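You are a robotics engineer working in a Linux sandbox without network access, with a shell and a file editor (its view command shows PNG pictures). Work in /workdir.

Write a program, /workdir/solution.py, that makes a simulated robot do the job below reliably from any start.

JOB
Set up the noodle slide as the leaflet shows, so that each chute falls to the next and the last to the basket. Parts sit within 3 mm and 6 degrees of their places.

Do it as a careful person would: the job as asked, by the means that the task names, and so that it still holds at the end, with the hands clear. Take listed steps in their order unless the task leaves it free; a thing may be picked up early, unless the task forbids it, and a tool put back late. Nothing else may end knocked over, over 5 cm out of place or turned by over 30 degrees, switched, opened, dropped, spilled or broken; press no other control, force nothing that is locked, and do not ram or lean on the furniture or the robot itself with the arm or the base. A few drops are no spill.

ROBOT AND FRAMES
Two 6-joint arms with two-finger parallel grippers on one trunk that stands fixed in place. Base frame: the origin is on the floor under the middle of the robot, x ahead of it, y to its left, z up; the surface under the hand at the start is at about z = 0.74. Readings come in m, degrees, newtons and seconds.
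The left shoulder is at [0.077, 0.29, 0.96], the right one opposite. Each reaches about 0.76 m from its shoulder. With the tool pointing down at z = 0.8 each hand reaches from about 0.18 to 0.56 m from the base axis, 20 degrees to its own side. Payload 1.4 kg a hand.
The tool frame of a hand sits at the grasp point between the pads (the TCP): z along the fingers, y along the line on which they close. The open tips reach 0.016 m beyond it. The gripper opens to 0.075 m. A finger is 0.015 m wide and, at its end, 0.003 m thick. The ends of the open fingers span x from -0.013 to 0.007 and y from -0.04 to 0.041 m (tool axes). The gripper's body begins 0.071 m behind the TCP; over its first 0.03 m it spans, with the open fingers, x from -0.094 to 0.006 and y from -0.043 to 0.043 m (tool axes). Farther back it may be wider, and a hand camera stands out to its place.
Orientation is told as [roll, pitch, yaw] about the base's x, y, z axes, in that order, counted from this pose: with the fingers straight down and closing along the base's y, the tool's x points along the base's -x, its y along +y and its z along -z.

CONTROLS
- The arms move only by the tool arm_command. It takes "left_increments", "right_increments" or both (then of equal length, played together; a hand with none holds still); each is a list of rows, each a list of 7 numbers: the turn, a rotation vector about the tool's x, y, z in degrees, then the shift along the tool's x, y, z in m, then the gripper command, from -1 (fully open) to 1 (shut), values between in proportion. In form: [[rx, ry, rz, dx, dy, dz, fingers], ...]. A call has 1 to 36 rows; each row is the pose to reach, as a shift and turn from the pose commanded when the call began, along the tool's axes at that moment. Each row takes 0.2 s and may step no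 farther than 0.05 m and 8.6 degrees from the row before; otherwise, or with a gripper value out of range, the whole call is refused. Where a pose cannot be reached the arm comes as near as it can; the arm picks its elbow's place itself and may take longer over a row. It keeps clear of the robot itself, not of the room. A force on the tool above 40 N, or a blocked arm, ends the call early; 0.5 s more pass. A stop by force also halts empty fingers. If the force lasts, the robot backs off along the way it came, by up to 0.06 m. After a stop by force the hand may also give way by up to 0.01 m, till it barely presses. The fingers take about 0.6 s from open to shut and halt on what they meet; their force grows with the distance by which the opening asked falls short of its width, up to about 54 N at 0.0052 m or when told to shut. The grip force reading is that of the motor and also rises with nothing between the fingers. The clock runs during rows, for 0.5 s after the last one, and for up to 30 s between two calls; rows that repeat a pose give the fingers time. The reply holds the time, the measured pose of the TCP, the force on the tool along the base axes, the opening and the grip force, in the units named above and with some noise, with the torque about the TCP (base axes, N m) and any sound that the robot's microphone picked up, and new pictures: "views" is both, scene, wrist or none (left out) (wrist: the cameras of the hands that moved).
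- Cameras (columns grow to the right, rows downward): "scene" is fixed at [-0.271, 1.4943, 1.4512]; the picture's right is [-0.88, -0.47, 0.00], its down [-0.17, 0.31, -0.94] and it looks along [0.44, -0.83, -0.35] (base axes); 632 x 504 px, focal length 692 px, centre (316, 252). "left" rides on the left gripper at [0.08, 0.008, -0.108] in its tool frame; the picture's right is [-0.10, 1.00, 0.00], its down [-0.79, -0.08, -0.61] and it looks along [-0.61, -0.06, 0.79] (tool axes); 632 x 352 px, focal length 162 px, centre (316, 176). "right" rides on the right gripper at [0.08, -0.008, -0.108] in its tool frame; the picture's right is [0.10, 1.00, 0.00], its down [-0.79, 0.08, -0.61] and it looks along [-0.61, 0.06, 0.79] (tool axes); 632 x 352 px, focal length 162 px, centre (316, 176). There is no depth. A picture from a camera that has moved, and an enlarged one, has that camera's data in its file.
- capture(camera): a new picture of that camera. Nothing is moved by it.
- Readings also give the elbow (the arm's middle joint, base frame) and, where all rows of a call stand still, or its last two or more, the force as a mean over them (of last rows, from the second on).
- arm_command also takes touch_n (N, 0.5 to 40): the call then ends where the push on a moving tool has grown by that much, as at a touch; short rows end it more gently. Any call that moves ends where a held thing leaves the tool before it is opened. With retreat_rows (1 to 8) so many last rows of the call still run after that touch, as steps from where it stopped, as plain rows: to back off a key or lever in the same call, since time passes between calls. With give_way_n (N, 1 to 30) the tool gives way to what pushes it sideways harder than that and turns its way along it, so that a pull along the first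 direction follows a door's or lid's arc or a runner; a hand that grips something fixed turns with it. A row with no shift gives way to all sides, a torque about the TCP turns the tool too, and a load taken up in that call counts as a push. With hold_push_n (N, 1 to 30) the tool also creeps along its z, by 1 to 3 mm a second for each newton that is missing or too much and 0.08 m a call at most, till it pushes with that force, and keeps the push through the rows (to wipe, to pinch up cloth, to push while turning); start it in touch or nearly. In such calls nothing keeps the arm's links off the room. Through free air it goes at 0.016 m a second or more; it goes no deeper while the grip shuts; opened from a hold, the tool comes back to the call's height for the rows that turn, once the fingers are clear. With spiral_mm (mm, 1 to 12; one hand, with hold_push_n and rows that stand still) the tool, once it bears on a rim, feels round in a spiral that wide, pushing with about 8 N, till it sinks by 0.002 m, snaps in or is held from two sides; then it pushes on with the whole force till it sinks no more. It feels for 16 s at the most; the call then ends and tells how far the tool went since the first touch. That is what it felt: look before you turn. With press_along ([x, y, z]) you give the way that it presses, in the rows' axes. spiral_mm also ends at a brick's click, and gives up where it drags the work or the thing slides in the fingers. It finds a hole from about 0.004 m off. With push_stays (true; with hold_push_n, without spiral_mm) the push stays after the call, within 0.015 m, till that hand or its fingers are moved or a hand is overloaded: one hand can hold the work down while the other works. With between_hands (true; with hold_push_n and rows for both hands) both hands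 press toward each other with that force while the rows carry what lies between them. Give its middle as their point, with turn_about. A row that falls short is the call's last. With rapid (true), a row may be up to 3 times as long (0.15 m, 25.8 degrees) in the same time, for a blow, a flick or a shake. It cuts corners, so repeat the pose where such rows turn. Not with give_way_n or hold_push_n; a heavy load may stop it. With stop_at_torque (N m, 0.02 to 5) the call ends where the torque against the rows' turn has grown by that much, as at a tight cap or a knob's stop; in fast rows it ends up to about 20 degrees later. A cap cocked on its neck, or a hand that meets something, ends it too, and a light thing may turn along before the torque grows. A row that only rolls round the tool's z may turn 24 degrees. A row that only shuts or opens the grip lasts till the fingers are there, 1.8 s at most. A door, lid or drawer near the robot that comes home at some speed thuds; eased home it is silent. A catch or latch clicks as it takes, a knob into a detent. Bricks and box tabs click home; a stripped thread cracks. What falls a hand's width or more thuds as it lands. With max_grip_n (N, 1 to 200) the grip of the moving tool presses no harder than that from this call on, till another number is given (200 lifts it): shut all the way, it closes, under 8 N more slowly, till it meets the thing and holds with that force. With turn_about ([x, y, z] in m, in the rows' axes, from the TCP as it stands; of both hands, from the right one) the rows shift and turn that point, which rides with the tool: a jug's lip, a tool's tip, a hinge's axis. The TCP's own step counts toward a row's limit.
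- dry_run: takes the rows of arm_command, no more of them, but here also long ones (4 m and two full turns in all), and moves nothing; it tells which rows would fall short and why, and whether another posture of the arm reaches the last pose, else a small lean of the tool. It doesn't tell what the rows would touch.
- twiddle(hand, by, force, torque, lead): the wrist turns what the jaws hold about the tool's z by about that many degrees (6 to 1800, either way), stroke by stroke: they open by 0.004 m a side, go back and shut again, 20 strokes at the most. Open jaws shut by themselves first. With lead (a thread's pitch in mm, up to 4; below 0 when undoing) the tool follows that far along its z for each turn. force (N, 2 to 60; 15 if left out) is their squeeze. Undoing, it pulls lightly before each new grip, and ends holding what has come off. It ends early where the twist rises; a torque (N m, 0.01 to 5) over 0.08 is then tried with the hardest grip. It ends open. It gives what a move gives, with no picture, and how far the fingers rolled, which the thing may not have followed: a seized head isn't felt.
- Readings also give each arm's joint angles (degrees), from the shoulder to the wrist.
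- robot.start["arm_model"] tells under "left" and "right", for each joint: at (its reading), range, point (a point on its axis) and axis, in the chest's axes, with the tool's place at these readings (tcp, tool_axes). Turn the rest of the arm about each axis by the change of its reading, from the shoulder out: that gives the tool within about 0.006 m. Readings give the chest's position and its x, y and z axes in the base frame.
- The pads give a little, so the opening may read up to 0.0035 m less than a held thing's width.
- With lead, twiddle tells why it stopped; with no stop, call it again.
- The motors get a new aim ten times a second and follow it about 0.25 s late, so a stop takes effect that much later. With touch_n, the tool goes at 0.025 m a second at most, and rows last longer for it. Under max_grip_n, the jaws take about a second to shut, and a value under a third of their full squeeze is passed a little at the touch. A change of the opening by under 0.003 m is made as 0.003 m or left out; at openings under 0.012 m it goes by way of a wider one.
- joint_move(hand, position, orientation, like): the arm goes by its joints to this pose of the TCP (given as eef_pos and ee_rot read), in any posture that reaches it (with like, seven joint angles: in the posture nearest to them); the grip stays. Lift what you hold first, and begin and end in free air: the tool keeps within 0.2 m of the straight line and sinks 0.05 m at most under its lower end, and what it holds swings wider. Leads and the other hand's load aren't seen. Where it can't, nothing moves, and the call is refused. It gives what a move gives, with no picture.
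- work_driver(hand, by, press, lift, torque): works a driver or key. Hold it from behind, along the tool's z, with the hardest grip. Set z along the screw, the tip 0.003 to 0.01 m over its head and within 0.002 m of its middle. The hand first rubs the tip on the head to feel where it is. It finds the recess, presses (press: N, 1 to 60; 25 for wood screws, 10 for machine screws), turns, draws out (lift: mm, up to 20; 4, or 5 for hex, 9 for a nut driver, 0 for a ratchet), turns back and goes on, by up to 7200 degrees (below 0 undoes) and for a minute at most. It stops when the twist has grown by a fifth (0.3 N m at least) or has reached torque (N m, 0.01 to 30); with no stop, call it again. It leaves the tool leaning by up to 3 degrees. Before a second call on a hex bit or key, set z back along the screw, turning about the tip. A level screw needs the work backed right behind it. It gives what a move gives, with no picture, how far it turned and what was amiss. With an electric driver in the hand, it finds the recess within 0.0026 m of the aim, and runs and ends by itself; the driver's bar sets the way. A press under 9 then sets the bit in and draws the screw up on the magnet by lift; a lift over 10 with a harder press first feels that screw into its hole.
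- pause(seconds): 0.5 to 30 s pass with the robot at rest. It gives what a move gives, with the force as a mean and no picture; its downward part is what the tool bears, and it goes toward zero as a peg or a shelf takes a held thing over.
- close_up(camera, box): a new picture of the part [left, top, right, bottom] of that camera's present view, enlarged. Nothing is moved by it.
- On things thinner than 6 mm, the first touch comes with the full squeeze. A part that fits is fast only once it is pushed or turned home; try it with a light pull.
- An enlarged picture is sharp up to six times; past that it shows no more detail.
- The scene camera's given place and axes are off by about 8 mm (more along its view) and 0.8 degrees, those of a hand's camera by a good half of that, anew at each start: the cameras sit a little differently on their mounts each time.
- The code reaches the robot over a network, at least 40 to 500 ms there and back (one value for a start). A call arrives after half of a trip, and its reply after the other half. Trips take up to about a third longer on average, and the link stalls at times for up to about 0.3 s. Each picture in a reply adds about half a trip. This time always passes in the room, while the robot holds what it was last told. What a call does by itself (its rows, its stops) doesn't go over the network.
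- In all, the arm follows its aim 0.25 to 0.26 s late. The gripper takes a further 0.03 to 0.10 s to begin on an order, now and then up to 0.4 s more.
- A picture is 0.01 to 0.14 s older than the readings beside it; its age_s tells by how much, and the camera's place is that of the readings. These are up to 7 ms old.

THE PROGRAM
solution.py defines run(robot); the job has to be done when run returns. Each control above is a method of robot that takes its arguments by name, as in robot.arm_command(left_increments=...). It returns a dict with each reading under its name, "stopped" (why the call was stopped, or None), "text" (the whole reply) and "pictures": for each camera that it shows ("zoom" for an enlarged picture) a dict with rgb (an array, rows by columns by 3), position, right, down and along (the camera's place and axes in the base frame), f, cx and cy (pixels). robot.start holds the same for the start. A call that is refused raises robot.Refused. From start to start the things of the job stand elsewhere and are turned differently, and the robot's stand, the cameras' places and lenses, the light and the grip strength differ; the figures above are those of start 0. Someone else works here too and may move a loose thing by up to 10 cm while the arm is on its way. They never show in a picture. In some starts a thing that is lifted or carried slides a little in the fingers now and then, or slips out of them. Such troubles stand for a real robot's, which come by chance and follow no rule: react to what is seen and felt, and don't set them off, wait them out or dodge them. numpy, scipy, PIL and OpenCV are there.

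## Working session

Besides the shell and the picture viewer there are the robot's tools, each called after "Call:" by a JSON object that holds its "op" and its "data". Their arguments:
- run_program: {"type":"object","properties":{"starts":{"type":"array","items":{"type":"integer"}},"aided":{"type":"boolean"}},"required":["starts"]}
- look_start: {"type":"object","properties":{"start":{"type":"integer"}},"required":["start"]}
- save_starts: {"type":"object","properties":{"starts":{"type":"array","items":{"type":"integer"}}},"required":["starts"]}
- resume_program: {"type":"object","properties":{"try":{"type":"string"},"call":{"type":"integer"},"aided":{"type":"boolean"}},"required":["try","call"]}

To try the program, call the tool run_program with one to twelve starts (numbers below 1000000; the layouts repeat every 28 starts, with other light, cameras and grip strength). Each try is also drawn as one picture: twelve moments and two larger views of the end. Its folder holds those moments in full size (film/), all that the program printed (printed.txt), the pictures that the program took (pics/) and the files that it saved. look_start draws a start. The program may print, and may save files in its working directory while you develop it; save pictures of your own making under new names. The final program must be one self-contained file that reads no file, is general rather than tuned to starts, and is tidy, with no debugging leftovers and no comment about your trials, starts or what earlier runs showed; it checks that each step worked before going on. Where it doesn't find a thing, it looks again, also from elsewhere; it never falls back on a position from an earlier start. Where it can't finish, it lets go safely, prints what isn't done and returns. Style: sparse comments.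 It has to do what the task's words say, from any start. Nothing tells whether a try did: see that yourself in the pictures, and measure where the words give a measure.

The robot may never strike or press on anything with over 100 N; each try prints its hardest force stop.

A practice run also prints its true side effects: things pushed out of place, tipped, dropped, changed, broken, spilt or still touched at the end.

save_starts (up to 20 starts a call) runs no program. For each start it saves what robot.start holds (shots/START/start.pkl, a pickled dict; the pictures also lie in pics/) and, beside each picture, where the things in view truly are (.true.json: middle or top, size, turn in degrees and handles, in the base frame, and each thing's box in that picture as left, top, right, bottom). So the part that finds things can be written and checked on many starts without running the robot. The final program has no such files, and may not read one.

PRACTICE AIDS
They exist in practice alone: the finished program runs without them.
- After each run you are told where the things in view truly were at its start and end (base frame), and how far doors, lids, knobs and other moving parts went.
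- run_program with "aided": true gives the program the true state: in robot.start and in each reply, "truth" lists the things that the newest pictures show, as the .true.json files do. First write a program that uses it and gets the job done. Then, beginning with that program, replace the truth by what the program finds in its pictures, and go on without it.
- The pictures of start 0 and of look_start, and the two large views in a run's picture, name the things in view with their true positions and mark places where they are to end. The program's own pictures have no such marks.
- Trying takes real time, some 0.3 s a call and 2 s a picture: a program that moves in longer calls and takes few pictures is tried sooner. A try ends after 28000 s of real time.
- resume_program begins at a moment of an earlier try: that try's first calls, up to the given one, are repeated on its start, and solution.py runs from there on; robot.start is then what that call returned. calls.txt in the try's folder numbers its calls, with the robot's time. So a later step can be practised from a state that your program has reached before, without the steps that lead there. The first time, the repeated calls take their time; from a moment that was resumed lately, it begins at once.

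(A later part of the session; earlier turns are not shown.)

Call:
{"op": "run_program", "data": {"starts": [14,15,16,17,18,19,20]}}

```text
start 14: the program ran to its end; ended at 1649 s after 789 calls; force stops 0; side effects: none; picture: runs/037_start14/film.png
truly, at the start (base frame, m): noodle slide base middle [0.517, 0.03, 0.757], turned -90.0 degrees; post piece middle [0.439, -0.18, 0.776], turned -90.0 degrees; bamboo chute middle [0.433, 0.306, 0.77], turned -90.0 degrees; post piece middle [0.497, -0.249, 0.776], turned -66.0 degrees; post piece middle [0.439, -0.24, 0.776], turned -90.0 degrees; bamboo chute middle [0.507, 0.305, 0.77], turned -90.0 degrees; post piece middle [0.594, -0.449, 0.776], turned -69.0 degrees; post piece middle [0.439, -0.3, 0.776], turned -90.0 degrees; post piece middle [0.522, -0.343, 0.776], turned 103.0 degrees; bamboo chute middle [0.581, 0.305, 0.77], turned -90.0 degrees; dipping cup middle [0.445, -0.37, 0.77], turned -90.0 degrees; dipping cup middle [0.507, -0.432, 0.77], turned -90.0 degrees; noodle basket middle [0.523, 0.473, 0.764], turned -90.0 degrees; spring onion dish middle [0.438, 0.473, 0.757], turned -90.0 degrees; water pump middle [0.562, -0.21, 0.77], turned 149.0 degrees; riser pipe middle [0.592, -0.375, 0.848], turned -90.0 degrees
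truly, at the end (base frame, m): noodle slide base middle [0.518, 0.03, 0.757], turned -90.0 degrees; post piece middle [0.448, 0.066, 0.793], turned -90.0 degrees; bamboo chute middle [0.448, 0.066, 0.837], turned -90.0 degrees; post piece middle [0.603, 0.03, 0.843], turned -89.0 degrees; post piece middle [0.543, 0.125, 0.843], turned -90.0 degrees; bamboo chute middle [0.544, 0.125, 0.887], turned 180.0 degrees; post piece middle [0.603, 0.03, 0.893], turned 1.0 degrees; post piece middle [0.603, 0.03, 0.793], turned -90.0 degrees; post piece middle [0.543, 0.125, 0.793], turned -180.0 degrees; bamboo chute middle [0.603, 0.03, 0.937], turned 91.0 degrees; dipping cup middle [0.527, -0.012, 0.779], turned -73.0 degrees; dipping cup middle [0.525, -0.082, 0.779], turned -40.0 degrees; noodle basket middle [0.447, -0.061, 0.765], turned 90.0 degrees; spring onion dish middle [0.525, 0.058, 0.766], turned -157.0 degrees; water pump middle [0.603, -0.089, 0.771], turned 90.0 degrees; riser pipe middle [0.604, -0.089, 0.886], turned 0.0 degrees

start 15: the program ran to its end; ended at 1687 s after 825 calls; force stops 0; side effects: none; picture: runs/037_start15/film.png
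truly, at the start (base frame, m): noodle slide base middle [0.517, 0.03, 0.757], turned -90.0 degrees; post piece middle [0.439, -0.18, 0.776], turned -90.0 degrees; bamboo chute middle [0.443, 0.306, 0.77], turned -90.0 degrees; post piece middle [0.561, -0.256, 0.776], turned 65.0 degrees; post piece middle [0.439, -0.24, 0.776], turned -90.0 degrees; bamboo chute middle [0.517, 0.306, 0.77], turned -90.0 degrees; post piece middle [0.5, -0.349, 0.776], turned 77.0 degrees; post piece middle [0.439, -0.3, 0.776], turned -90.0 degrees; post piece middle [0.648, -0.186, 0.771], turned 89.0 degrees; bamboo chute middle [0.656, 0.38, 0.765], turned 40.0 degrees; dipping cup middle [0.445, -0.37, 0.77], turned -90.0 degrees; dipping cup middle [0.544, -0.434, 0.77], turned 8.0 degrees; noodle basket middle [0.532, 0.473, 0.764], turned -90.0 degrees; spring onion dish middle [0.447, 0.473, 0.757], turned -90.0 degrees; water pump middle [0.583, -0.19, 0.77], turned -90.0 degrees; riser pipe middle [0.592, -0.375, 0.848], turned -90.0 degrees
truly, at the end (base frame, m): noodle slide base middle [0.518, 0.03, 0.757], turned -90.0 degrees; post piece middle [0.543, 0.125, 0.793], turned -90.0 degrees; bamboo chute middle [0.543, 0.125, 0.887], turned 180.0 degrees; post piece middle [0.543, 0.125, 0.843], turned 90.0 degrees; post piece middle [0.603, 0.03, 0.793], turned -90.0 degrees; bamboo chute middle [0.448, 0.065, 0.837], turned -90.0 degrees; post piece middle [0.603, 0.031, 0.843], turned -180.0 degrees; post piece middle [0.448, 0.065, 0.793], turned -90.0 degrees; post piece middle [0.603, 0.031, 0.893], turned 90.0 degrees; bamboo chute middle [0.603, 0.03, 0.937], turned 90.0 degrees; dipping cup middle [0.526, -0.012, 0.779], turned -53.0 degrees; dipping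 cup middle [0.526, -0.082, 0.779], turned 25.0 degrees; noodle basket middle [0.448, -0.061, 0.765], turned 90.0 degrees; spring onion dish middle [0.526, 0.057, 0.766], turned -149.0 degrees; water pump middle [0.603, -0.089, 0.771], turned -90.0 degrees; riser pipe middle [0.604, -0.088, 0.886], turned 0.0 degrees

start 16: the program ran to its end; ended at 1841 s after 849 calls; force stops 0; side effects: none; picture: runs/037_start16/film.png
truly, at the start (base frame, m): noodle slide base middle [0.518, 0.078, 0.757], turned -89.0 degrees; post piece middle [0.439, -0.13, 0.776], turned -90.0 degrees; bamboo chute middle [0.438, 0.347, 0.77], turned -90.0 degrees; post piece middle [0.493, -0.166, 0.776], turned 53.0 degrees; post piece middle [0.439, -0.19, 0.776], turned -90.0 degrees; bamboo chute middle [0.512, 0.347, 0.77], turned -90.0 degrees; post piece middle [0.526, -0.274, 0.776], turned 42.0 degrees; post piece middle [0.439, -0.25, 0.776], turned -90.0 degrees; post piece middle [0.578, -0.368, 0.776], turned -38.0 degrees; bamboo chute middle [0.586, 0.347, 0.77], turned -90.0 degrees; dipping cup middle [0.445, -0.32, 0.77], turned -90.0 degrees; dipping cup middle [0.507, -0.382, 0.77], turned -90.0 degrees; noodle basket middle [0.527, 0.515, 0.764], turned -90.0 degrees; spring onion dish middle [0.442, 0.515, 0.757], turned -90.0 degrees; water pump middle [0.583, -0.14, 0.77], turned -90.0 degrees; riser pipe middle [0.592, -0.325, 0.848], turned -90.0 degrees
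truly, at the end (base frame, m): noodle slide base middle [0.518, 0.078, 0.757], turned -89.0 degrees; post piece middle [0.542, 0.174, 0.793], turned 0.0 degrees; bamboo chute middle [0.448, 0.114, 0.837], turned -88.0 degrees; post piece middle [0.543, 0.174, 0.843], turned 91.0 degrees; post piece middle [0.603, 0.079, 0.793], turned -89.0 degrees; bamboo chute middle [0.543, 0.173, 0.887], turned -179.0 degrees; post piece middle [0.448, 0.113, 0.793], turned -179.0 degrees; post piece middle [0.603, 0.079, 0.843], turned -90.0 degrees; post piece middle [0.604, 0.079, 0.893], turned 0.0 degrees; bamboo chute middle [0.604, 0.079, 0.937], turned 90.0 degrees; dipping cup middle [0.526, 0.038, 0.779], turned -76.0 degrees; dipping cup middle [0.526, -0.033, 0.779], turned -48.0 degrees; noodle basket middle [0.448, -0.012, 0.765], turned 91.0 degrees; spring onion dish middle [0.526, 0.106, 0.766], turned -7.0 degrees; water pump middle [0.605, -0.041, 0.771], turned -90.0 degrees; riser pipe middle [0.604, -0.041, 0.886], turned 0.0 degrees

start 17: the program ran to its end; ended at 1788 s after 822 calls; force stops 0; side effects: none; picture: runs/037_start17/film.png
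truly, at the start (base frame, m): noodle slide base middle [0.507, 0.034, 0.757], turned -88.0 degrees; post piece middle [0.439, -0.18, 0.776], turned -90.0 degrees; bamboo chute middle [0.443, 0.306, 0.77], turned -90.0 degrees; post piece middle [0.503, -0.18, 0.776], turned -90.0 degrees; post piece middle [0.439, -0.24, 0.776], turned -90.0 degrees; bamboo chute middle [0.517, 0.306, 0.77], turned -90.0 degrees; post piece middle [0.503, -0.24, 0.776], turned -90.0 degrees; post piece middle [0.439, -0.3, 0.776], turned -90.0 degrees; post piece middle [0.551, -0.339, 0.776], turned -81.0 degrees; bamboo chute middle [0.591, 0.306, 0.77], turned -90.0 degrees; dipping cup middle [0.445, -0.37, 0.77], turned -90.0 degrees; dipping cup middle [0.507, -0.432, 0.77], turned -90.0 degrees; noodle basket middle [0.532, 0.473, 0.764], turned -90.0 degrees; spring onion dish middle [0.447, 0.473, 0.757], turned -90.0 degrees; water pump middle [0.563, -0.192, 0.77], turned 52.0 degrees; riser pipe middle [0.592, -0.375, 0.848], turned -90.0 degrees
truly, at the end (base frame, m): noodle slide base middle [0.507, 0.034, 0.757], turned -88.0 degrees; post piece middle [0.436, 0.067, 0.793], turned -89.0 degrees; bamboo chute middle [0.53, 0.131, 0.887], turned -177.0 degrees; post piece middle [0.592, 0.038, 0.893], turned -87.0 degrees; post piece middle [0.592, 0.037, 0.793], turned -88.0 degrees; bamboo chute middle [0.436, 0.067, 0.837], turned -89.0 degrees; post piece middle [0.529, 0.131, 0.843], turned 2.0 degrees; post piece middle [0.529, 0.13, 0.793], turned -88.0 degrees; post piece middle [0.592, 0.038, 0.843], turned 2.0 degrees; bamboo chute middle [0.593, 0.037, 0.937], turned 93.0 degrees; dipping cup middle [0.516, -0.007, 0.779], turned -64.0 degrees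; dipping cup middle [0.518, -0.078, 0.779], turned -49.0 degrees; noodle basket middle [0.441, -0.06, 0.765], turned 92.0 degrees; spring onion dish middle [0.514, 0.063, 0.766], turned -151.0 degrees; water pump middle [0.597, -0.082, 0.771], turned 91.0 degrees; riser pipe middle [0.597, -0.082, 0.886], turned 1.0 degrees

start 18: the program ran to its end; ended at 3060 s after 1350 calls; force stops 0; side effects: none; picture: runs/037_start18/film.png
truly, at the start (base frame, m): noodle slide base middle [0.448, -0.092, 0.757], turned -178.0 degrees; post piece middle [0.389, -0.28, 0.776], turned -90.0 degrees; bamboo chute middle [0.394, 0.155, 0.77], turned -90.0 degrees; post piece middle [0.465, -0.349, 0.776], turned -98.0 degrees; post piece middle [0.389, -0.34, 0.776], turned -90.0 degrees; bamboo chute middle [0.468, 0.155, 0.77], turned -90.0 degrees; post piece middle [0.596, -0.477, 0.771], turned -152.0 degrees; post piece middle [0.389, -0.4, 0.776], turned -90.0 degrees; post piece middle [0.528, -0.551, 0.776], turned 93.0 degrees; bamboo chute middle [0.6, 0.224, 0.765], turned -12.0 degrees; dipping cup middle [0.395, -0.47, 0.77], turned -90.0 degrees; dipping cup middle [0.457, -0.532, 0.77], turned -90.0 degrees; noodle basket middle [0.484, 0.322, 0.764], turned -90.0 degrees; spring onion dish middle [0.399, 0.323, 0.757], turned -90.0 degrees; water pump middle [0.533, -0.29, 0.77], turned -90.0 degrees; riser pipe middle [0.542, -0.475, 0.848], turned -90.0 degrees
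truly, at the end (base frame, m): noodle slide base middle [0.448, -0.092, 0.757], turned -178.0 degrees; post piece middle [0.544, -0.114, 0.793], turned -88.0 degrees; bamboo chute middle [0.481, -0.021, 0.837], turned -174.0 degrees; post piece middle [0.451, -0.177, 0.793], turned -88.0 degrees; post piece middle [0.544, -0.114, 0.843], turned -88.0 degrees; bamboo chute middle [0.544, -0.114, 0.887], turned 92.0 degrees; post piece middle [0.452, -0.177, 0.893], turned 2.0 degrees; post piece middle [0.481, -0.021, 0.793], turned -87.0 degrees; post piece middle [0.452, -0.177, 0.843], turned -178.0 degrees; bamboo chute middle [0.451, -0.177, 0.937], turned 3.0 degrees; dipping cup middle [0.406, -0.101, 0.779], turned -72.0 degrees; dipping cup middle [0.337, -0.104, 0.779], turned 49.0 degrees; noodle basket middle [0.356, -0.027, 0.765], turned -178.0 degrees; spring onion dish middle [0.477, -0.1, 0.766], turned -117.0 degrees; water pump middle [0.331, -0.181, 0.771], turned 2.0 degrees; riser pipe middle [0.332, -0.181, 0.886], turned 2.0 degrees

start 19: the program ran to its end; ended at 2158 s after 1044 calls; force stops 0; side effects: none; picture: runs/037_start19/film.png
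truly, at the start (base frame, m): noodle slide base middle [0.483, -0.064, 0.757], turned -90.0 degrees; post piece middle [0.381, -0.274, 0.776], turned -92.0 degrees; bamboo chute middle [0.393, 0.206, 0.77], turned -90.0 degrees; post piece middle [0.532, -0.526, 0.776], turned 14.0 degrees; post piece middle [0.379, -0.334, 0.776], turned -92.0 degrees; bamboo chute middle [0.467, 0.206, 0.77], turned -90.0 degrees; post piece middle [0.597, -0.304, 0.771], turned -49.0 degrees; post piece middle [0.377, -0.394, 0.776], turned -92.0 degrees; post piece middle [0.471, -0.408, 0.776], turned -1.0 degrees; bamboo chute middle [0.541, 0.206, 0.77], turned -90.0 degrees; dipping cup middle [0.381, -0.464, 0.77], turned -92.0 degrees; dipping cup middle [0.46, -0.495, 0.77], turned -175.0 degrees; noodle basket middle [0.482, 0.373, 0.764], turned -90.0 degrees; spring onion dish middle [0.397, 0.373, 0.757], turned -90.0 degrees; water pump middle [0.525, -0.289, 0.77], turned -92.0 degrees; riser pipe middle [0.527, -0.474, 0.848], turned -92.0 degrees
truly, at the end (base frame, m): noodle slide base middle [0.484, -0.064, 0.757], turned -90.0 degrees; post piece middle [0.569, -0.063, 0.793], turned 0.0 degrees; bamboo chute middle [0.414, -0.028, 0.837], turned -90.0 degrees; post piece middle [0.569, -0.063, 0.893], turned 0.0 degrees; post piece middle [0.508, 0.032, 0.843], turned -91.0 degrees; bamboo chute middle [0.569, -0.063, 0.937], turned 91.0 degrees; post piece middle [0.508, 0.032, 0.793], turned 0.0 degrees; post piece middle [0.414, -0.029, 0.793], turned -90.0 degrees; post piece middle [0.569, -0.063, 0.843], turned 90.0 degrees; bamboo chute middle [0.509, 0.032, 0.887], turned 179.0 degrees; dipping cup middle [0.491, -0.105, 0.779], turned -60.0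 degrees; dipping cup middle [0.491, -0.175, 0.779], turned 10.0 degrees; noodle basket middle [0.414, -0.155, 0.765], turned 90.0 degrees; spring onion dish middle [0.492, -0.036, 0.766], turned -148.0 degrees; water pump middle [0.57, -0.184, 0.771], turned -90.0 degrees; riser pipe middle [0.57, -0.182, 0.886], turned 1.0 degrees

start 20: the program ran to its end; ended at 2006 s after 905 calls; force stops 0; side effects: none; picture: runs/037_start20/film.png
truly, at the start (base frame, m): noodle slide base middle [0.526, 0.032, 0.757], turned -87.0 degrees; post piece middle [0.439, -0.18, 0.776], turned -90.0 degrees; bamboo chute middle [0.443, 0.306, 0.77], turned -90.0 degrees; post piece middle [0.506, -0.292, 0.776], turned -80.0 degrees; post piece middle [0.439, -0.24, 0.776], turned -90.0 degrees; bamboo chute middle [0.517, 0.306, 0.77], turned -90.0 degrees; post piece middle [0.495, -0.225, 0.776], turned 51.0 degrees; post piece middle [0.439, -0.3, 0.776], turned -90.0 degrees; post piece middle [0.611, -0.448, 0.776], turned -38.0 degrees; bamboo chute middle [0.648, 0.358, 0.765], turned -49.0 degrees; dipping cup middle [0.445, -0.37, 0.77], turned -90.0 degrees; dipping cup middle [0.522, -0.418, 0.77], turned 171.0 degrees; noodle basket middle [0.532, 0.473, 0.764], turned -90.0 degrees; spring onion dish middle [0.447, 0.473, 0.757], turned -90.0 degrees; water pump middle [0.583, -0.19, 0.77], turned -90.0 degrees; riser pipe middle [0.592, -0.375, 0.848], turned -90.0 degrees
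truly, at the end (base frame, m): noodle slide base middle [0.526, 0.032, 0.757], turned -87.0 degrees; post piece middle [0.546, 0.128, 0.793], turned 2.0 degrees; bamboo chute middle [0.455, 0.065, 0.837], turned -87.0 degrees; post piece middle [0.611, 0.036, 0.843], turned -87.0 degrees; post piece middle [0.455, 0.064, 0.793], turned -87.0 degrees; bamboo chute middle [0.547, 0.128, 0.887], turned -179.0 degrees; post piece middle [0.547, 0.128, 0.843], turned 91.0 degrees; post piece middle [0.611, 0.036, 0.793], turned -87.0 degrees; post piece middle [0.611, 0.037, 0.893], turned 3.0 degrees; bamboo chute middle [0.611, 0.036, 0.937], turned 93.0 degrees; dipping cup middle [0.537, -0.01, 0.779], turned -57.0 degrees; dipping cup middle [0.54, -0.078, 0.779], turned -145.0 degrees; noodle basket middle [0.461, -0.063, 0.765], turned 93.0 degrees; spring onion dish middle [0.533, 0.06, 0.766], turned -145.0 degrees; water pump middle [0.617, -0.084, 0.771], turned -88.0 degrees; riser pipe middle [0.617, -0.084, 0.886], turned 1.0 degrees
```

```bash
cd /workdir; for d in runs/037_start*; do echo "$d: $(cat $d/printed.txt | tail -3 | cut -c1-200)"; done; cat tmp/ends.py; python3 tmp/ends.py 037; ls runs/037_start14 runs/037_start14/film
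```

```text
runs/037_start14: 
runs/037_start15: 
runs/037_start16: 
runs/037_start17: 
runs/037_start18: 
runs/037_start19: 
runs/037_start20: 
# ends.py RUN [starts] : last scene zoom of each start -> tmp/a.png
import sys,glob,os,cv2,numpy as np
from PIL import Image
sys.path.insert(0,'/workdir/tmp')
ds=sorted(glob.glob('/workdir/runs/%s_start*'%sys.argv[1]),key=lambda d:int(d.split('start')[-1])); ims=[]
for d in ds:
    s=d.split('start')[-1]
    if sys.argv[2:] and s not in sys.argv[2:]: continue
    fs=sorted(glob.glob(d+'/pics/*_zoom.png'),key=lambda f:int(os.path.basename(f).split('_')[0]))
    im=cv2.resize(np.array(Image.open(fs[-1]).convert('RGB')),(424,338),interpolation=cv2.INTER_AREA)
    cv2.putText(im,s,(4,20),0,0.7,(255,0,0),2); ims.append(im)
while len(ims)%3: ims.append(ims[0]*0)
Image.fromarray(np.vstack([np.hstack(ims[i:i+3]) for i in range(0,len(ims),3)])).save('/workdir/tmp/a.png')
runs/037_start14:
calls.txt
film
film.png
pics
printed.txt
solution.py

runs/037_start14/film:
00_0s.png
01_43s.png
02_95s.png
03_167s.png
04_242s.png
05_393s.png
06_548s.png
07_841s.png
08_987s.png
09_1170s.png
10_1449s.png
11_1649s.png
```

View /workdir/tmp/a.png

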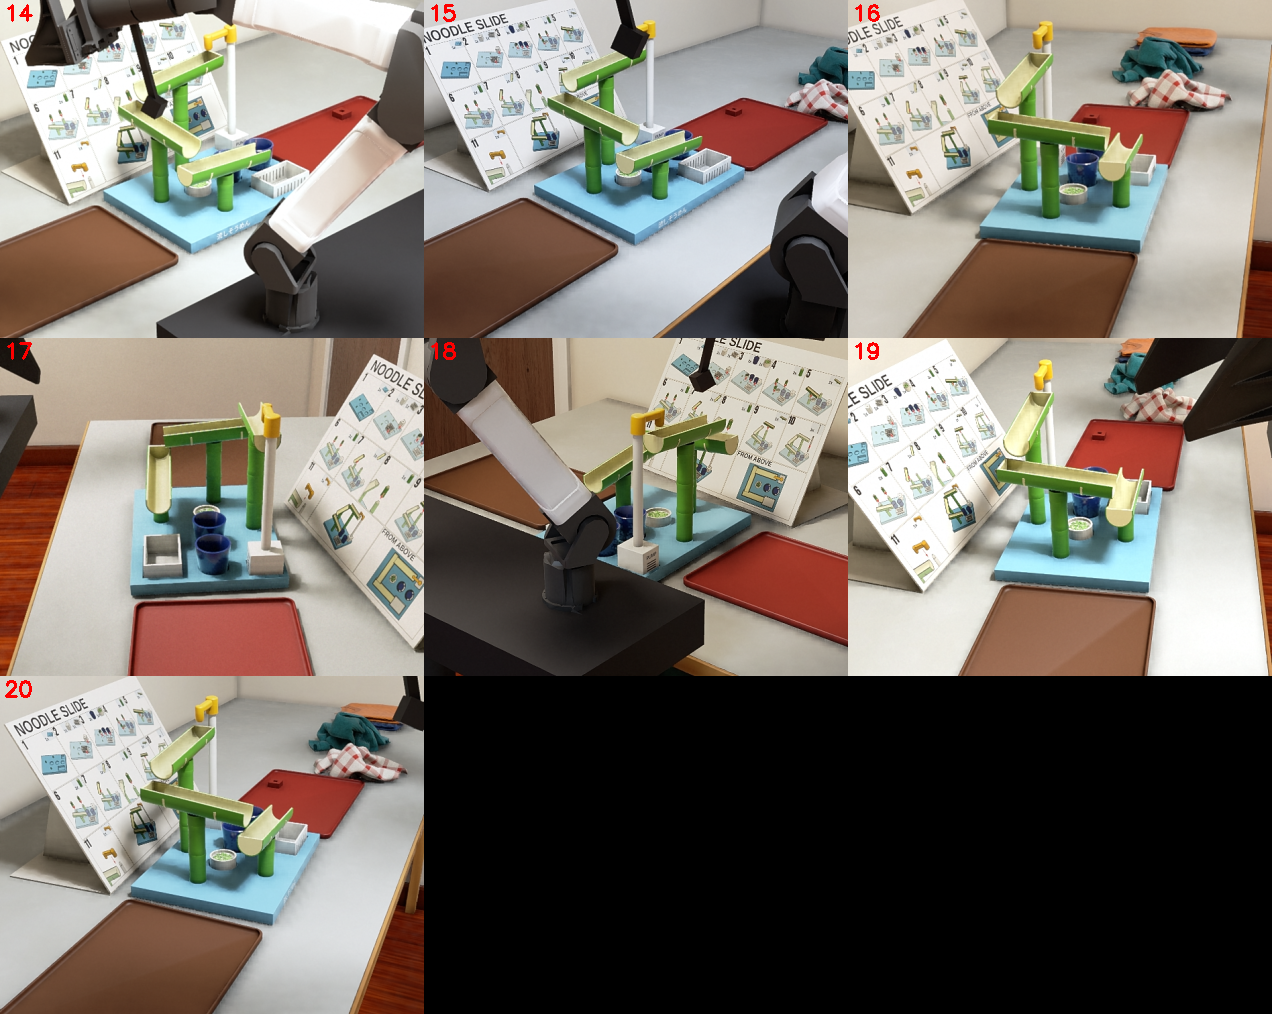

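View /workdir/runs/037_start18/film.png

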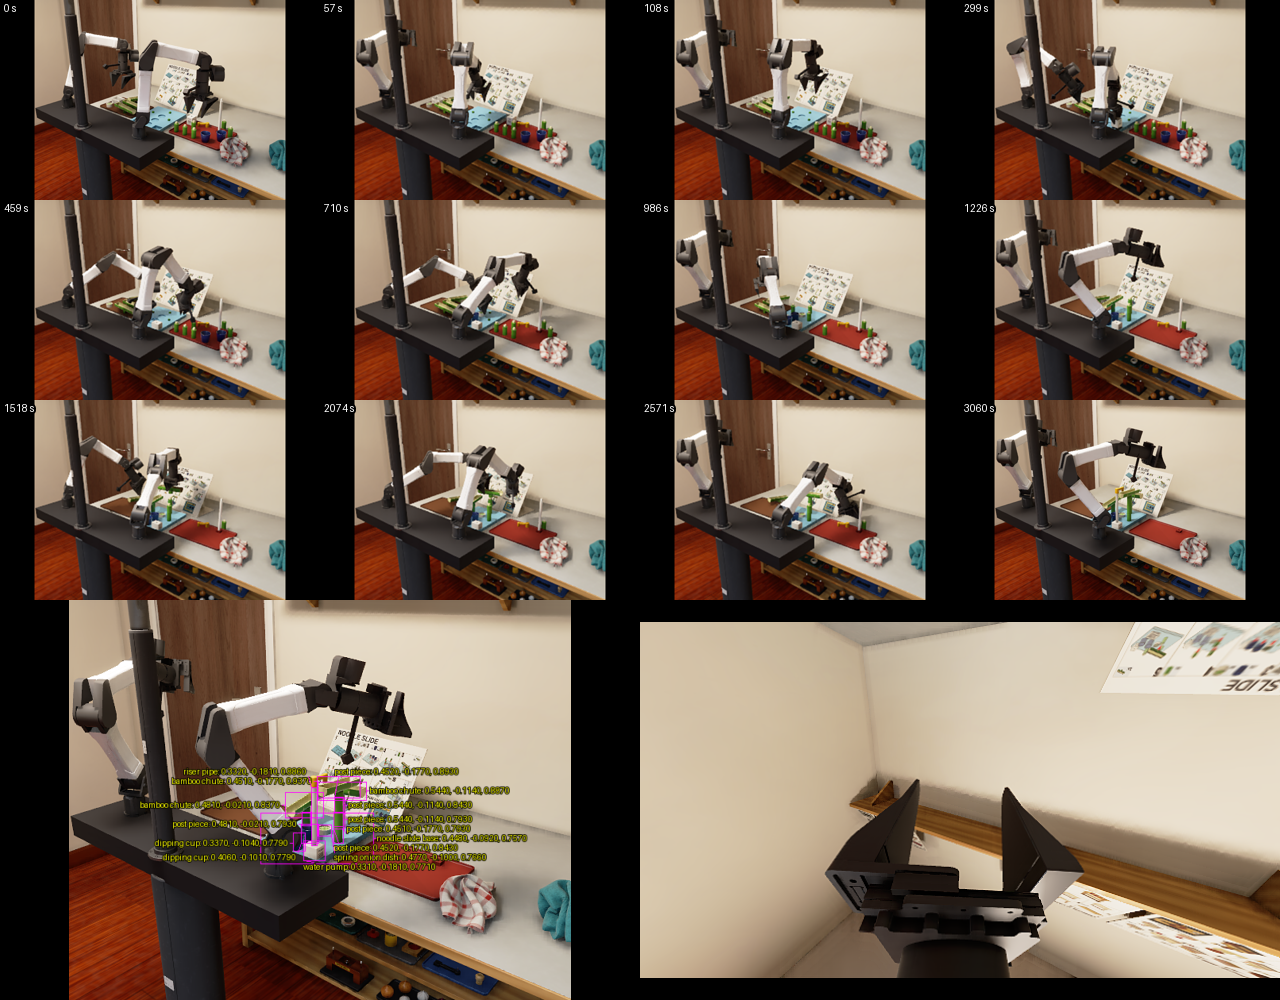

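```bash
cd /workdir && head -5 runs/037_start18/calls.txt | cut -c1-220; for d in runs/037_start*; do echo "$d $(grep -ciE 'thud|heard|click' $d/calls.txt) $(grep -ciE 'stopped|refus' $d/calls.txt)"; done; grep -n "def leaflet_steps" -A32 src/parts.py
```

```text
1 4.7 s arm_command
2 7.6 s arm_command
3 8.1 s close_up
4 8.9 s close_up
5 12.8 s arm_command
runs/037_start14 0 0
runs/037_start15 0 0
runs/037_start16 0 0
runs/037_start17 0 0
runs/037_start18 0 0
runs/037_start19 0 0
runs/037_start20 0 0
261:def leaflet_steps():
262-    pump = Slot('pump', PUMP, None, PUMP_POCKET[:2], DECK - POCKET_DEPTH)
263-    steps = [pump, Slot('basket', BASKET, None, BASKET_POCKET[:2], DECK - POCKET_DEPTH)]
264-    steps += [Slot(kind.name, kind, None, at, DECK - RECESS_DEPTH) for kind, at in zip((CUP, CUP, DISH), RECESSES[1:] + RECESSES[:1])]
265-    towers = [Slot('post', POST, None, at, DECK) for at in PEGS]
266-    steps += towers
267-    for name, yaw in ('lowest chute', 0), ('middle chute', -90), ('highest chute', 180):
268-        steps.append(Slot(name, CHUTE, towers[0], z=POST_HEIGHT, yaw=yaw))
269-        towers = [Slot('post', POST, below, z=POST_HEIGHT) for below in towers[1:]]
270-        steps += towers
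271-    riser = Slot('riser', RISER, pump, z=PUMP_HEIGHT - PEG_HEIGHT)
272-    return steps + [riser, Slot('spout', SPOUT, riser, z=RISER_HEIGHT - PEG_HEIGHT, yaw=180)]
```

Call:
{"op": "run_program", "data": {"starts": [21,22,23,24,25,26,27]}}

```text
start 21: the program ran to its end; ended at 1987 s after 901 calls; force stops 0; side effects: none; picture: runs/038_start21/film.png
truly, at the start (base frame, m): noodle slide base middle [0.505, 0.035, 0.757], turned -89.0 degrees; post piece middle [0.439, -0.18, 0.776], turned -90.0 degrees; bamboo chute middle [0.443, 0.306, 0.77], turned -90.0 degrees; post piece middle [0.493, -0.221, 0.776], turned -171.0 degrees; post piece middle [0.439, -0.24, 0.776], turned -90.0 degrees; bamboo chute middle [0.517, 0.306, 0.77], turned -90.0 degrees; post piece middle [0.556, -0.165, 0.776], turned -128.0 degrees; post piece middle [0.439, -0.3, 0.776], turned -90.0 degrees; post piece middle [0.646, -0.372, 0.771], turned -100.0 degrees; bamboo chute middle [0.667, 0.402, 0.765], turned -64.0 degrees; dipping cup middle [0.445, -0.37, 0.77], turned -90.0 degrees; dipping cup middle [0.507, -0.432, 0.77], turned -90.0 degrees; noodle basket middle [0.532, 0.473, 0.764], turned -90.0 degrees; spring onion dish middle [0.447, 0.473, 0.757], turned -90.0 degrees; water pump middle [0.513, -0.36, 0.77], turned -170.0 degrees; riser pipe middle [0.592, -0.375, 0.848], turned -90.0 degrees
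truly, at the end (base frame, m): noodle slide base middle [0.505, 0.035, 0.757], turned -89.0 degrees; post piece middle [0.529, 0.13, 0.793], turned -90.0 degrees; bamboo chute middle [0.435, 0.07, 0.837], turned -90.0 degrees; post piece middle [0.528, 0.13, 0.843], turned -180.0 degrees; post piece middle [0.59, 0.036, 0.793], turned -89.0 degrees; bamboo chute middle [0.529, 0.13, 0.887], turned 179.0 degrees; post piece middle [0.59, 0.036, 0.843], turned -89.0 degrees; post piece middle [0.435, 0.069, 0.793], turned -89.0 degrees; post piece middle [0.59, 0.036, 0.893], turned -179.0 degrees; bamboo chute middle [0.591, 0.036, 0.937], turned 91.0 degrees; dipping cup middle [0.514, -0.007, 0.779], turned -62.0 degrees; dipping cup middle [0.514, -0.078, 0.779], turned -45.0 degrees; noodle basket middle [0.437, -0.057, 0.765], turned 91.0 degrees; spring onion dish middle [0.513, 0.062, 0.766], turned -8.0 degrees; water pump middle [0.592, -0.084, 0.771], turned -88.0 degrees; riser pipe middle [0.592, -0.084, 0.886], turned 2.0 degrees

start 22: the program ran to its end; ended at 2365 s after 1005 calls; force stops 0; side effects: none; picture: runs/038_start22/film.png
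truly, at the start (base frame, m): noodle slide base middle [0.493, 0.033, 0.757], turned -91.0 degrees; post piece middle [0.433, -0.175, 0.776], turned -91.0 degrees; bamboo chute middle [0.461, 0.303, 0.77], turned -90.0 degrees; post piece middle [0.553, -0.422, 0.776], turned 54.0 degrees; post piece middle [0.431, -0.235, 0.776], turned -91.0 degrees; bamboo chute middle [0.535, 0.303, 0.77], turned -90.0 degrees; post piece middle [0.514, -0.174, 0.776], turned -135.0 degrees; post piece middle [0.43, -0.295, 0.776], turned -91.0 degrees; post piece middle [0.596, -0.334, 0.776], turned 107.0 degrees; bamboo chute middle [0.673, 0.358, 0.766], turned 119.0 degrees; dipping cup middle [0.434, -0.365, 0.77], turned -91.0 degrees; dipping cup middle [0.494, -0.429, 0.77], turned -91.0 degrees; noodle basket middle [0.549, 0.471, 0.764], turned -90.0 degrees; spring onion dish middle [0.464, 0.47, 0.757], turned -90.0 degrees; water pump middle [0.576, -0.189, 0.77], turned -91.0 degrees; riser pipe middle [0.581, -0.374, 0.848], turned -91.0 degrees
truly, at the end (base frame, m): noodle slide base middle [0.494, 0.033, 0.757], turned -91.0 degrees; post piece middle [0.424, 0.07, 0.793], turned -91.0 degrees; bamboo chute middle [0.521, 0.128, 0.887], turned 179.0 degrees; post piece middle [0.579, 0.032, 0.843], turned 89.0 degrees; post piece middle [0.52, 0.128, 0.793], turned -91.0 degrees; bamboo chute middle [0.425, 0.07, 0.837], turned -90.0 degrees; post piece middle [0.579, 0.032, 0.793], turned 179.0 degrees; post piece middle [0.521, 0.128, 0.843], turned -1.0 degrees; post piece middle [0.579, 0.032, 0.893], turned 179.0 degrees; bamboo chute middle [0.579, 0.031, 0.937], turned 89.0 degrees; dipping cup middle [0.502, -0.01, 0.779], turned -79.0 degrees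; dipping cup middle [0.502, -0.079, 0.779], turned -50.0 degrees; noodle basket middle [0.424, -0.056, 0.765], turned 89.0 degrees; spring onion dish middle [0.503, 0.06, 0.766], turned -27.0 degrees; water pump middle [0.577, -0.088, 0.771], turned -90.0 degrees; riser pipe middle [0.577, -0.087, 0.886], turned 0.0 degrees

start 23: the program ran to its end; ended at 2695 s after 1086 calls; force stops 0; side effects: none; picture: runs/038_start23/film.png
truly, at the start (base frame, m): noodle slide base middle [0.531, -0.019, 0.757], turned -85.0 degrees; post piece middle [0.439, -0.23, 0.776], turned -90.0 degrees; bamboo chute middle [0.443, 0.256, 0.77], turned -90.0 degrees; post piece middle [0.503, -0.23, 0.776], turned -90.0 degrees; post piece middle [0.439, -0.29, 0.776], turned -90.0 degrees; bamboo chute middle [0.517, 0.256, 0.77], turned -90.0 degrees; post piece middle [0.503, -0.29, 0.776], turned -90.0 degrees; post piece middle [0.439, -0.35, 0.776], turned -90.0 degrees; post piece middle [0.503, -0.39, 0.776], turned -21.0 degrees; bamboo chute middle [0.651, 0.301, 0.765], turned -46.0 degrees; dipping cup middle [0.445, -0.42, 0.77], turned -90.0 degrees; dipping cup middle [0.585, -0.482, 0.77], turned -88.0 degrees; noodle basket middle [0.532, 0.423, 0.764], turned -90.0 degrees; spring onion dish middle [0.447, 0.423, 0.757], turned -90.0 degrees; water pump middle [0.567, -0.257, 0.77], turned 172.0 degrees; riser pipe middle [0.592, -0.425, 0.848], turned -90.0 degrees
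truly, at the end (base frame, m): noodle slide base middle [0.532, -0.019, 0.757], turned -85.0 degrees; post piece middle [0.459, 0.01, 0.793], turned -85.0 degrees; bamboo chute middle [0.46, 0.01, 0.837], turned -85.0 degrees; post piece middle [0.617, -0.013, 0.843], turned -85.0 degrees; post piece middle [0.616, -0.013, 0.793], turned -85.0 degrees; bamboo chute middle [0.55, 0.077, 0.887], turned -175.0 degrees; post piece middle [0.549, 0.077, 0.843], turned -85.0 degrees; post piece middle [0.549, 0.077, 0.793], turned -85.0 degrees; post piece middle [0.617, -0.013, 0.893], turned 95.0 degrees; bamboo chute middle [0.617, -0.014, 0.937], turned 95.0 degrees; dipping cup middle [0.544, -0.059, 0.779], turned -80.0 degrees; dipping cup middle [0.55, -0.131, 0.779], turned -87.0 degrees; noodle basket middle [0.471, -0.116, 0.765], turned 95.0 degrees; spring onion dish middle [0.539, 0.009, 0.766], turned -151.0 degrees; water pump middle [0.627, -0.131, 0.771], turned 95.0 degrees; riser pipe middle [0.627, -0.131, 0.886], turned 4.0 degrees

start 24: the program ran to its end; ended at 1723 s after 847 calls; force stops 0; side effects: none; picture: runs/038_start24/film.png
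truly, at the start (base frame, m): noodle slide base middle [0.509, -0.019, 0.757], turned -91.0 degrees; post piece middle [0.441, -0.225, 0.776], turned -92.0 degrees; bamboo chute middle [0.453, 0.252, 0.77], turned -90.0 degrees; post piece middle [0.528, -0.369, 0.776], turned -90.0 degrees; post piece middle [0.439, -0.285, 0.776], turned -92.0 degrees; bamboo chute middle [0.527, 0.252, 0.77], turned -90.0 degrees; post piece middle [0.53, -0.418, 0.776], turned 70.0 degrees; post piece middle [0.437, -0.345, 0.776], turned -92.0 degrees; post piece middle [0.494, -0.287, 0.776], turned -117.0 degrees; bamboo chute middle [0.601, 0.251, 0.77], turned -90.0 degrees; dipping cup middle [0.441, -0.415, 0.77], turned -92.0 degrees; dipping cup middle [0.5, -0.479, 0.77], turned -92.0 degrees; noodle basket middle [0.542, 0.419, 0.764], turned -90.0 degrees; spring onion dish middle [0.457, 0.419, 0.757], turned -90.0 degrees; water pump middle [0.601, -0.263, 0.77], turned 158.0 degrees; riser pipe middle [0.587, -0.425, 0.848], turned -92.0 degrees
truly, at the end (base frame, m): noodle slide base middle [0.51, -0.019, 0.757], turned -91.0 degrees; post piece middle [0.44, 0.017, 0.793], turned -91.0 degrees; bamboo chute middle [0.44, 0.018, 0.837], turned -91.0 degrees; post piece middle [0.595, -0.021, 0.843], turned -1.0 degrees; post piece middle [0.537, 0.075, 0.793], turned -91.0 degrees; bamboo chute middle [0.538, 0.076, 0.887], turned 179.0 degrees; post piece middle [0.595, -0.021, 0.893], turned 179.0 degrees; post piece middle [0.537, 0.076, 0.843], turned -1.0 degrees; post piece middle [0.595, -0.021, 0.793], turned 179.0 degrees; bamboo chute middle [0.595, -0.021, 0.937], turned 89.0 degrees; dipping cup middle [0.517, -0.131, 0.779], turned -45.0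 degrees; dipping cup middle [0.517, -0.062, 0.779], turned -77.0 degrees; noodle basket middle [0.439, -0.108, 0.765], turned 89.0 degrees; spring onion dish middle [0.52, 0.008, 0.766], turned -144.0 degrees; water pump middle [0.593, -0.14, 0.771], turned 89.0 degrees; riser pipe middle [0.593, -0.14, 0.886], turned -1.0 degrees

start 25: the program ran to its end; ended at 2145 s after 925 calls; force stops 0; side effects: none; picture: runs/038_start25/film.png
truly, at the start (base frame, m): noodle slide base middle [0.524, 0.034, 0.757], turned -92.0 degrees; post piece middle [0.432, -0.178, 0.776], turned -89.0 degrees; bamboo chute middle [0.443, 0.306, 0.77], turned -90.0 degrees; post piece middle [0.509, -0.185, 0.776], turned 8.0 degrees; post piece middle [0.434, -0.238, 0.776], turned -89.0 degrees; bamboo chute middle [0.517, 0.306, 0.77], turned -90.0 degrees; post piece middle [0.536, -0.334, 0.776], turned 170.0 degrees; post piece middle [0.435, -0.298, 0.776], turned -89.0 degrees; post piece middle [0.643, -0.307, 0.771], turned -72.0 degrees; bamboo chute middle [0.591, 0.306, 0.77], turned -90.0 degrees; dipping cup middle [0.442, -0.368, 0.77], turned -89.0 degrees; dipping cup middle [0.506, -0.428, 0.77], turned -89.0 degrees; noodle basket middle [0.532, 0.473, 0.764], turned -90.0 degrees; spring onion dish middle [0.447, 0.473, 0.757], turned -90.0 degrees; water pump middle [0.576, -0.185, 0.77], turned -89.0 degrees; riser pipe middle [0.589, -0.37, 0.848], turned -89.0 degrees
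truly, at the end (base frame, m): noodle slide base middle [0.524, 0.035, 0.757], turned -92.0 degrees; post piece middle [0.456, 0.072, 0.793], turned -92.0 degrees; bamboo chute middle [0.455, 0.073, 0.837], turned -91.0 degrees; post piece middle [0.553, 0.128, 0.843], turned -5.0 degrees; post piece middle [0.553, 0.129, 0.793], turned -94.0 degrees; bamboo chute middle [0.61, 0.031, 0.937], turned 88.0 degrees; post piece middle [0.61, 0.032, 0.843], turned -92.0 degrees; post piece middle [0.609, 0.032, 0.793], turned -92.0 degrees; post piece middle [0.61, 0.031, 0.893], turned -2.0 degrees; bamboo chute middle [0.553, 0.128, 0.887], turned 175.0 degrees; dipping cup middle [0.532, -0.007, 0.779], turned -79.0 degrees; dipping cup middle [0.527, -0.077, 0.779], turned -52.0 degrees; noodle basket middle [0.452, -0.055, 0.765], turned 88.0 degrees; spring onion dish middle [0.534, 0.061, 0.766], turned -153.0 degrees; water pump middle [0.606, -0.088, 0.771], turned -91.0 degrees; riser pipe middle [0.606, -0.087, 0.886], turned -1.0 degrees

start 26: the program ran to its end; ended at 1991 s after 974 calls; force stops 0; side effects: none; picture: runs/038_start26/film.png
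truly, at the start (base frame, m): noodle slide base middle [0.533, 0.034, 0.757], turned -89.0 degrees; post piece middle [0.435, -0.172, 0.776], turned -90.0 degrees; bamboo chute middle [0.443, 0.305, 0.77], turned -90.0 degrees; post piece middle [0.519, -0.176, 0.776], turned 25.0 degrees; post piece middle [0.435, -0.232, 0.776], turned -90.0 degrees; bamboo chute middle [0.517, 0.306, 0.77], turned -90.0 degrees; post piece middle [0.512, -0.357, 0.776], turned 150.0 degrees; post piece middle [0.435, -0.292, 0.776], turned -90.0 degrees; post piece middle [0.578, -0.441, 0.776], turned -80.0 degrees; bamboo chute middle [0.613, 0.329, 0.77], turned -68.0 degrees; dipping cup middle [0.44, -0.362, 0.77], turned -90.0 degrees; dipping cup middle [0.502, -0.425, 0.77], turned -90.0 degrees; noodle basket middle [0.532, 0.473, 0.764], turned -90.0 degrees; spring onion dish middle [0.447, 0.473, 0.757], turned -90.0 degrees; water pump middle [0.519, -0.291, 0.77], turned -82.0 degrees; riser pipe middle [0.587, -0.368, 0.848], turned -90.0 degrees
truly, at the end (base frame, m): noodle slide base middle [0.533, 0.034, 0.757], turned -89.0 degrees; post piece middle [0.557, 0.129, 0.793], turned 1.0 degrees; bamboo chute middle [0.463, 0.069, 0.837], turned -89.0 degrees; post piece middle [0.619, 0.035, 0.793], turned 1.0 degrees; post piece middle [0.557, 0.129, 0.843], turned -90.0 degrees; bamboo chute middle [0.558, 0.129, 0.887], turned 180.0 degrees; post piece middle [0.619, 0.035, 0.843], turned -90.0 degrees; post piece middle [0.463, 0.068, 0.793], turned -89.0 degrees; post piece middle [0.619, 0.035, 0.893], turned 1.0 degrees; bamboo chute middle [0.619, 0.035, 0.937], turned 91.0 degrees; dipping cup middle [0.544, -0.007, 0.779], turned -73.0 degrees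; dipping cup middle [0.543, -0.079, 0.779], turned -41.0 degrees; noodle basket middle [0.466, -0.059, 0.765], turned 91.0 degrees; spring onion dish middle [0.542, 0.061, 0.766], turned -150.0 degrees; water pump middle [0.621, -0.085, 0.771], turned -89.0 degrees; riser pipe middle [0.621, -0.084, 0.886], turned 1.0 degrees

start 27: the program ran to its end; ended at 4060 s after 1587 calls; force stops 8, the hardest at 40 N; side effects: none; picture: runs/038_start27/film.png
truly, at the start (base frame, m): noodle slide base middle [0.537, 0.027, 0.757], turned -91.0 degrees; post piece middle [0.439, -0.18, 0.776], turned -90.0 degrees; bamboo chute middle [0.443, 0.306, 0.77], turned -90.0 degrees; post piece middle [0.52, -0.185, 0.776], turned 141.0 degrees; post piece middle [0.439, -0.24, 0.776], turned -90.0 degrees; bamboo chute middle [0.517, 0.306, 0.77], turned -90.0 degrees; post piece middle [0.503, -0.24, 0.776], turned -90.0 degrees; post piece middle [0.439, -0.3, 0.776], turned -90.0 degrees; post piece middle [0.503, -0.3, 0.776], turned -90.0 degrees; bamboo chute middle [0.591, 0.306, 0.77], turned -90.0 degrees; dipping cup middle [0.445, -0.37, 0.77], turned -90.0 degrees; dipping cup middle [0.535, -0.424, 0.77], turned 33.0 degrees; noodle basket middle [0.532, 0.473, 0.764], turned -90.0 degrees; spring onion dish middle [0.447, 0.473, 0.757], turned -90.0 degrees; water pump middle [0.583, -0.19, 0.77], turned -90.0 degrees; riser pipe middle [0.592, -0.375, 0.848], turned -90.0 degrees
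truly, at the end (base frame, m): noodle slide base middle [0.537, 0.027, 0.757], turned -91.0 degrees; post piece middle [0.563, 0.122, 0.793], turned -91.0 degrees; bamboo chute middle [0.467, 0.064, 0.837], turned -91.0 degrees; post piece middle [0.622, 0.026, 0.893], turned 89.0 degrees; post piece middle [0.468, 0.063, 0.793], turned -91.0 degrees; bamboo chute middle [0.622, 0.025, 0.937], turned 89.0 degrees; post piece middle [0.564, 0.121, 0.843], turned -91.0 degrees; post piece middle [0.622, 0.026, 0.793], turned -91.0 degrees; post piece middle [0.622, 0.026, 0.843], turned -91.0 degrees; bamboo chute middle [0.564, 0.121, 0.887], turned 179.0 degrees; dipping cup middle [0.544, -0.017, 0.779], turned -74.0 degrees; dipping cup middle [0.543, -0.083, 0.779], turned 158.0 degrees; noodle basket middle [0.466, -0.063, 0.765], turned 89.0 degrees; spring onion dish middle [0.545, 0.054, 0.766], turned -148.0 degrees; water pump middle [0.62, -0.095, 0.771], turned -90.0 degrees; riser pipe middle [0.62, -0.094, 0.886], turned 1.0 degrees
```

```bash
cd /workdir; for d in runs/038_start*; do echo "$d: $(cat $d/printed.txt | tail -3 | cut -c1-200)"; done; python3 tmp/ends.py 038; grep -nE "^(RECESS|PEGS|PUMP_POCKET|BASKET_POCKET|DECK|POCKET)" src/parts.py; awk '{print $4,$5,$6,$7,$8}' runs/038_start27/calls.txt | sort | uniq -c | sort -rn | head
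```

```text
runs/038_start21: 
runs/038_start22: 
runs/038_start23: 
runs/038_start24: 
runs/038_start25: 
runs/038_start26: 
runs/038_start27: 
41:PEGS = (-35, -70), (-95, 25), (0, 85)
42:RECESSES = (-28, 7.5), (42, 7.5), (112, 7.5)
43:PUMP_POCKET, BASKET_POCKET = (120, 85, 21, 26), (90, -70, 44.25, 29.7)
44:RECESS_DEPTH, POCKET_DEPTH, PEG_HEIGHT = 8, 16, 12
   1056 arm_command    
    531 close_up    
```

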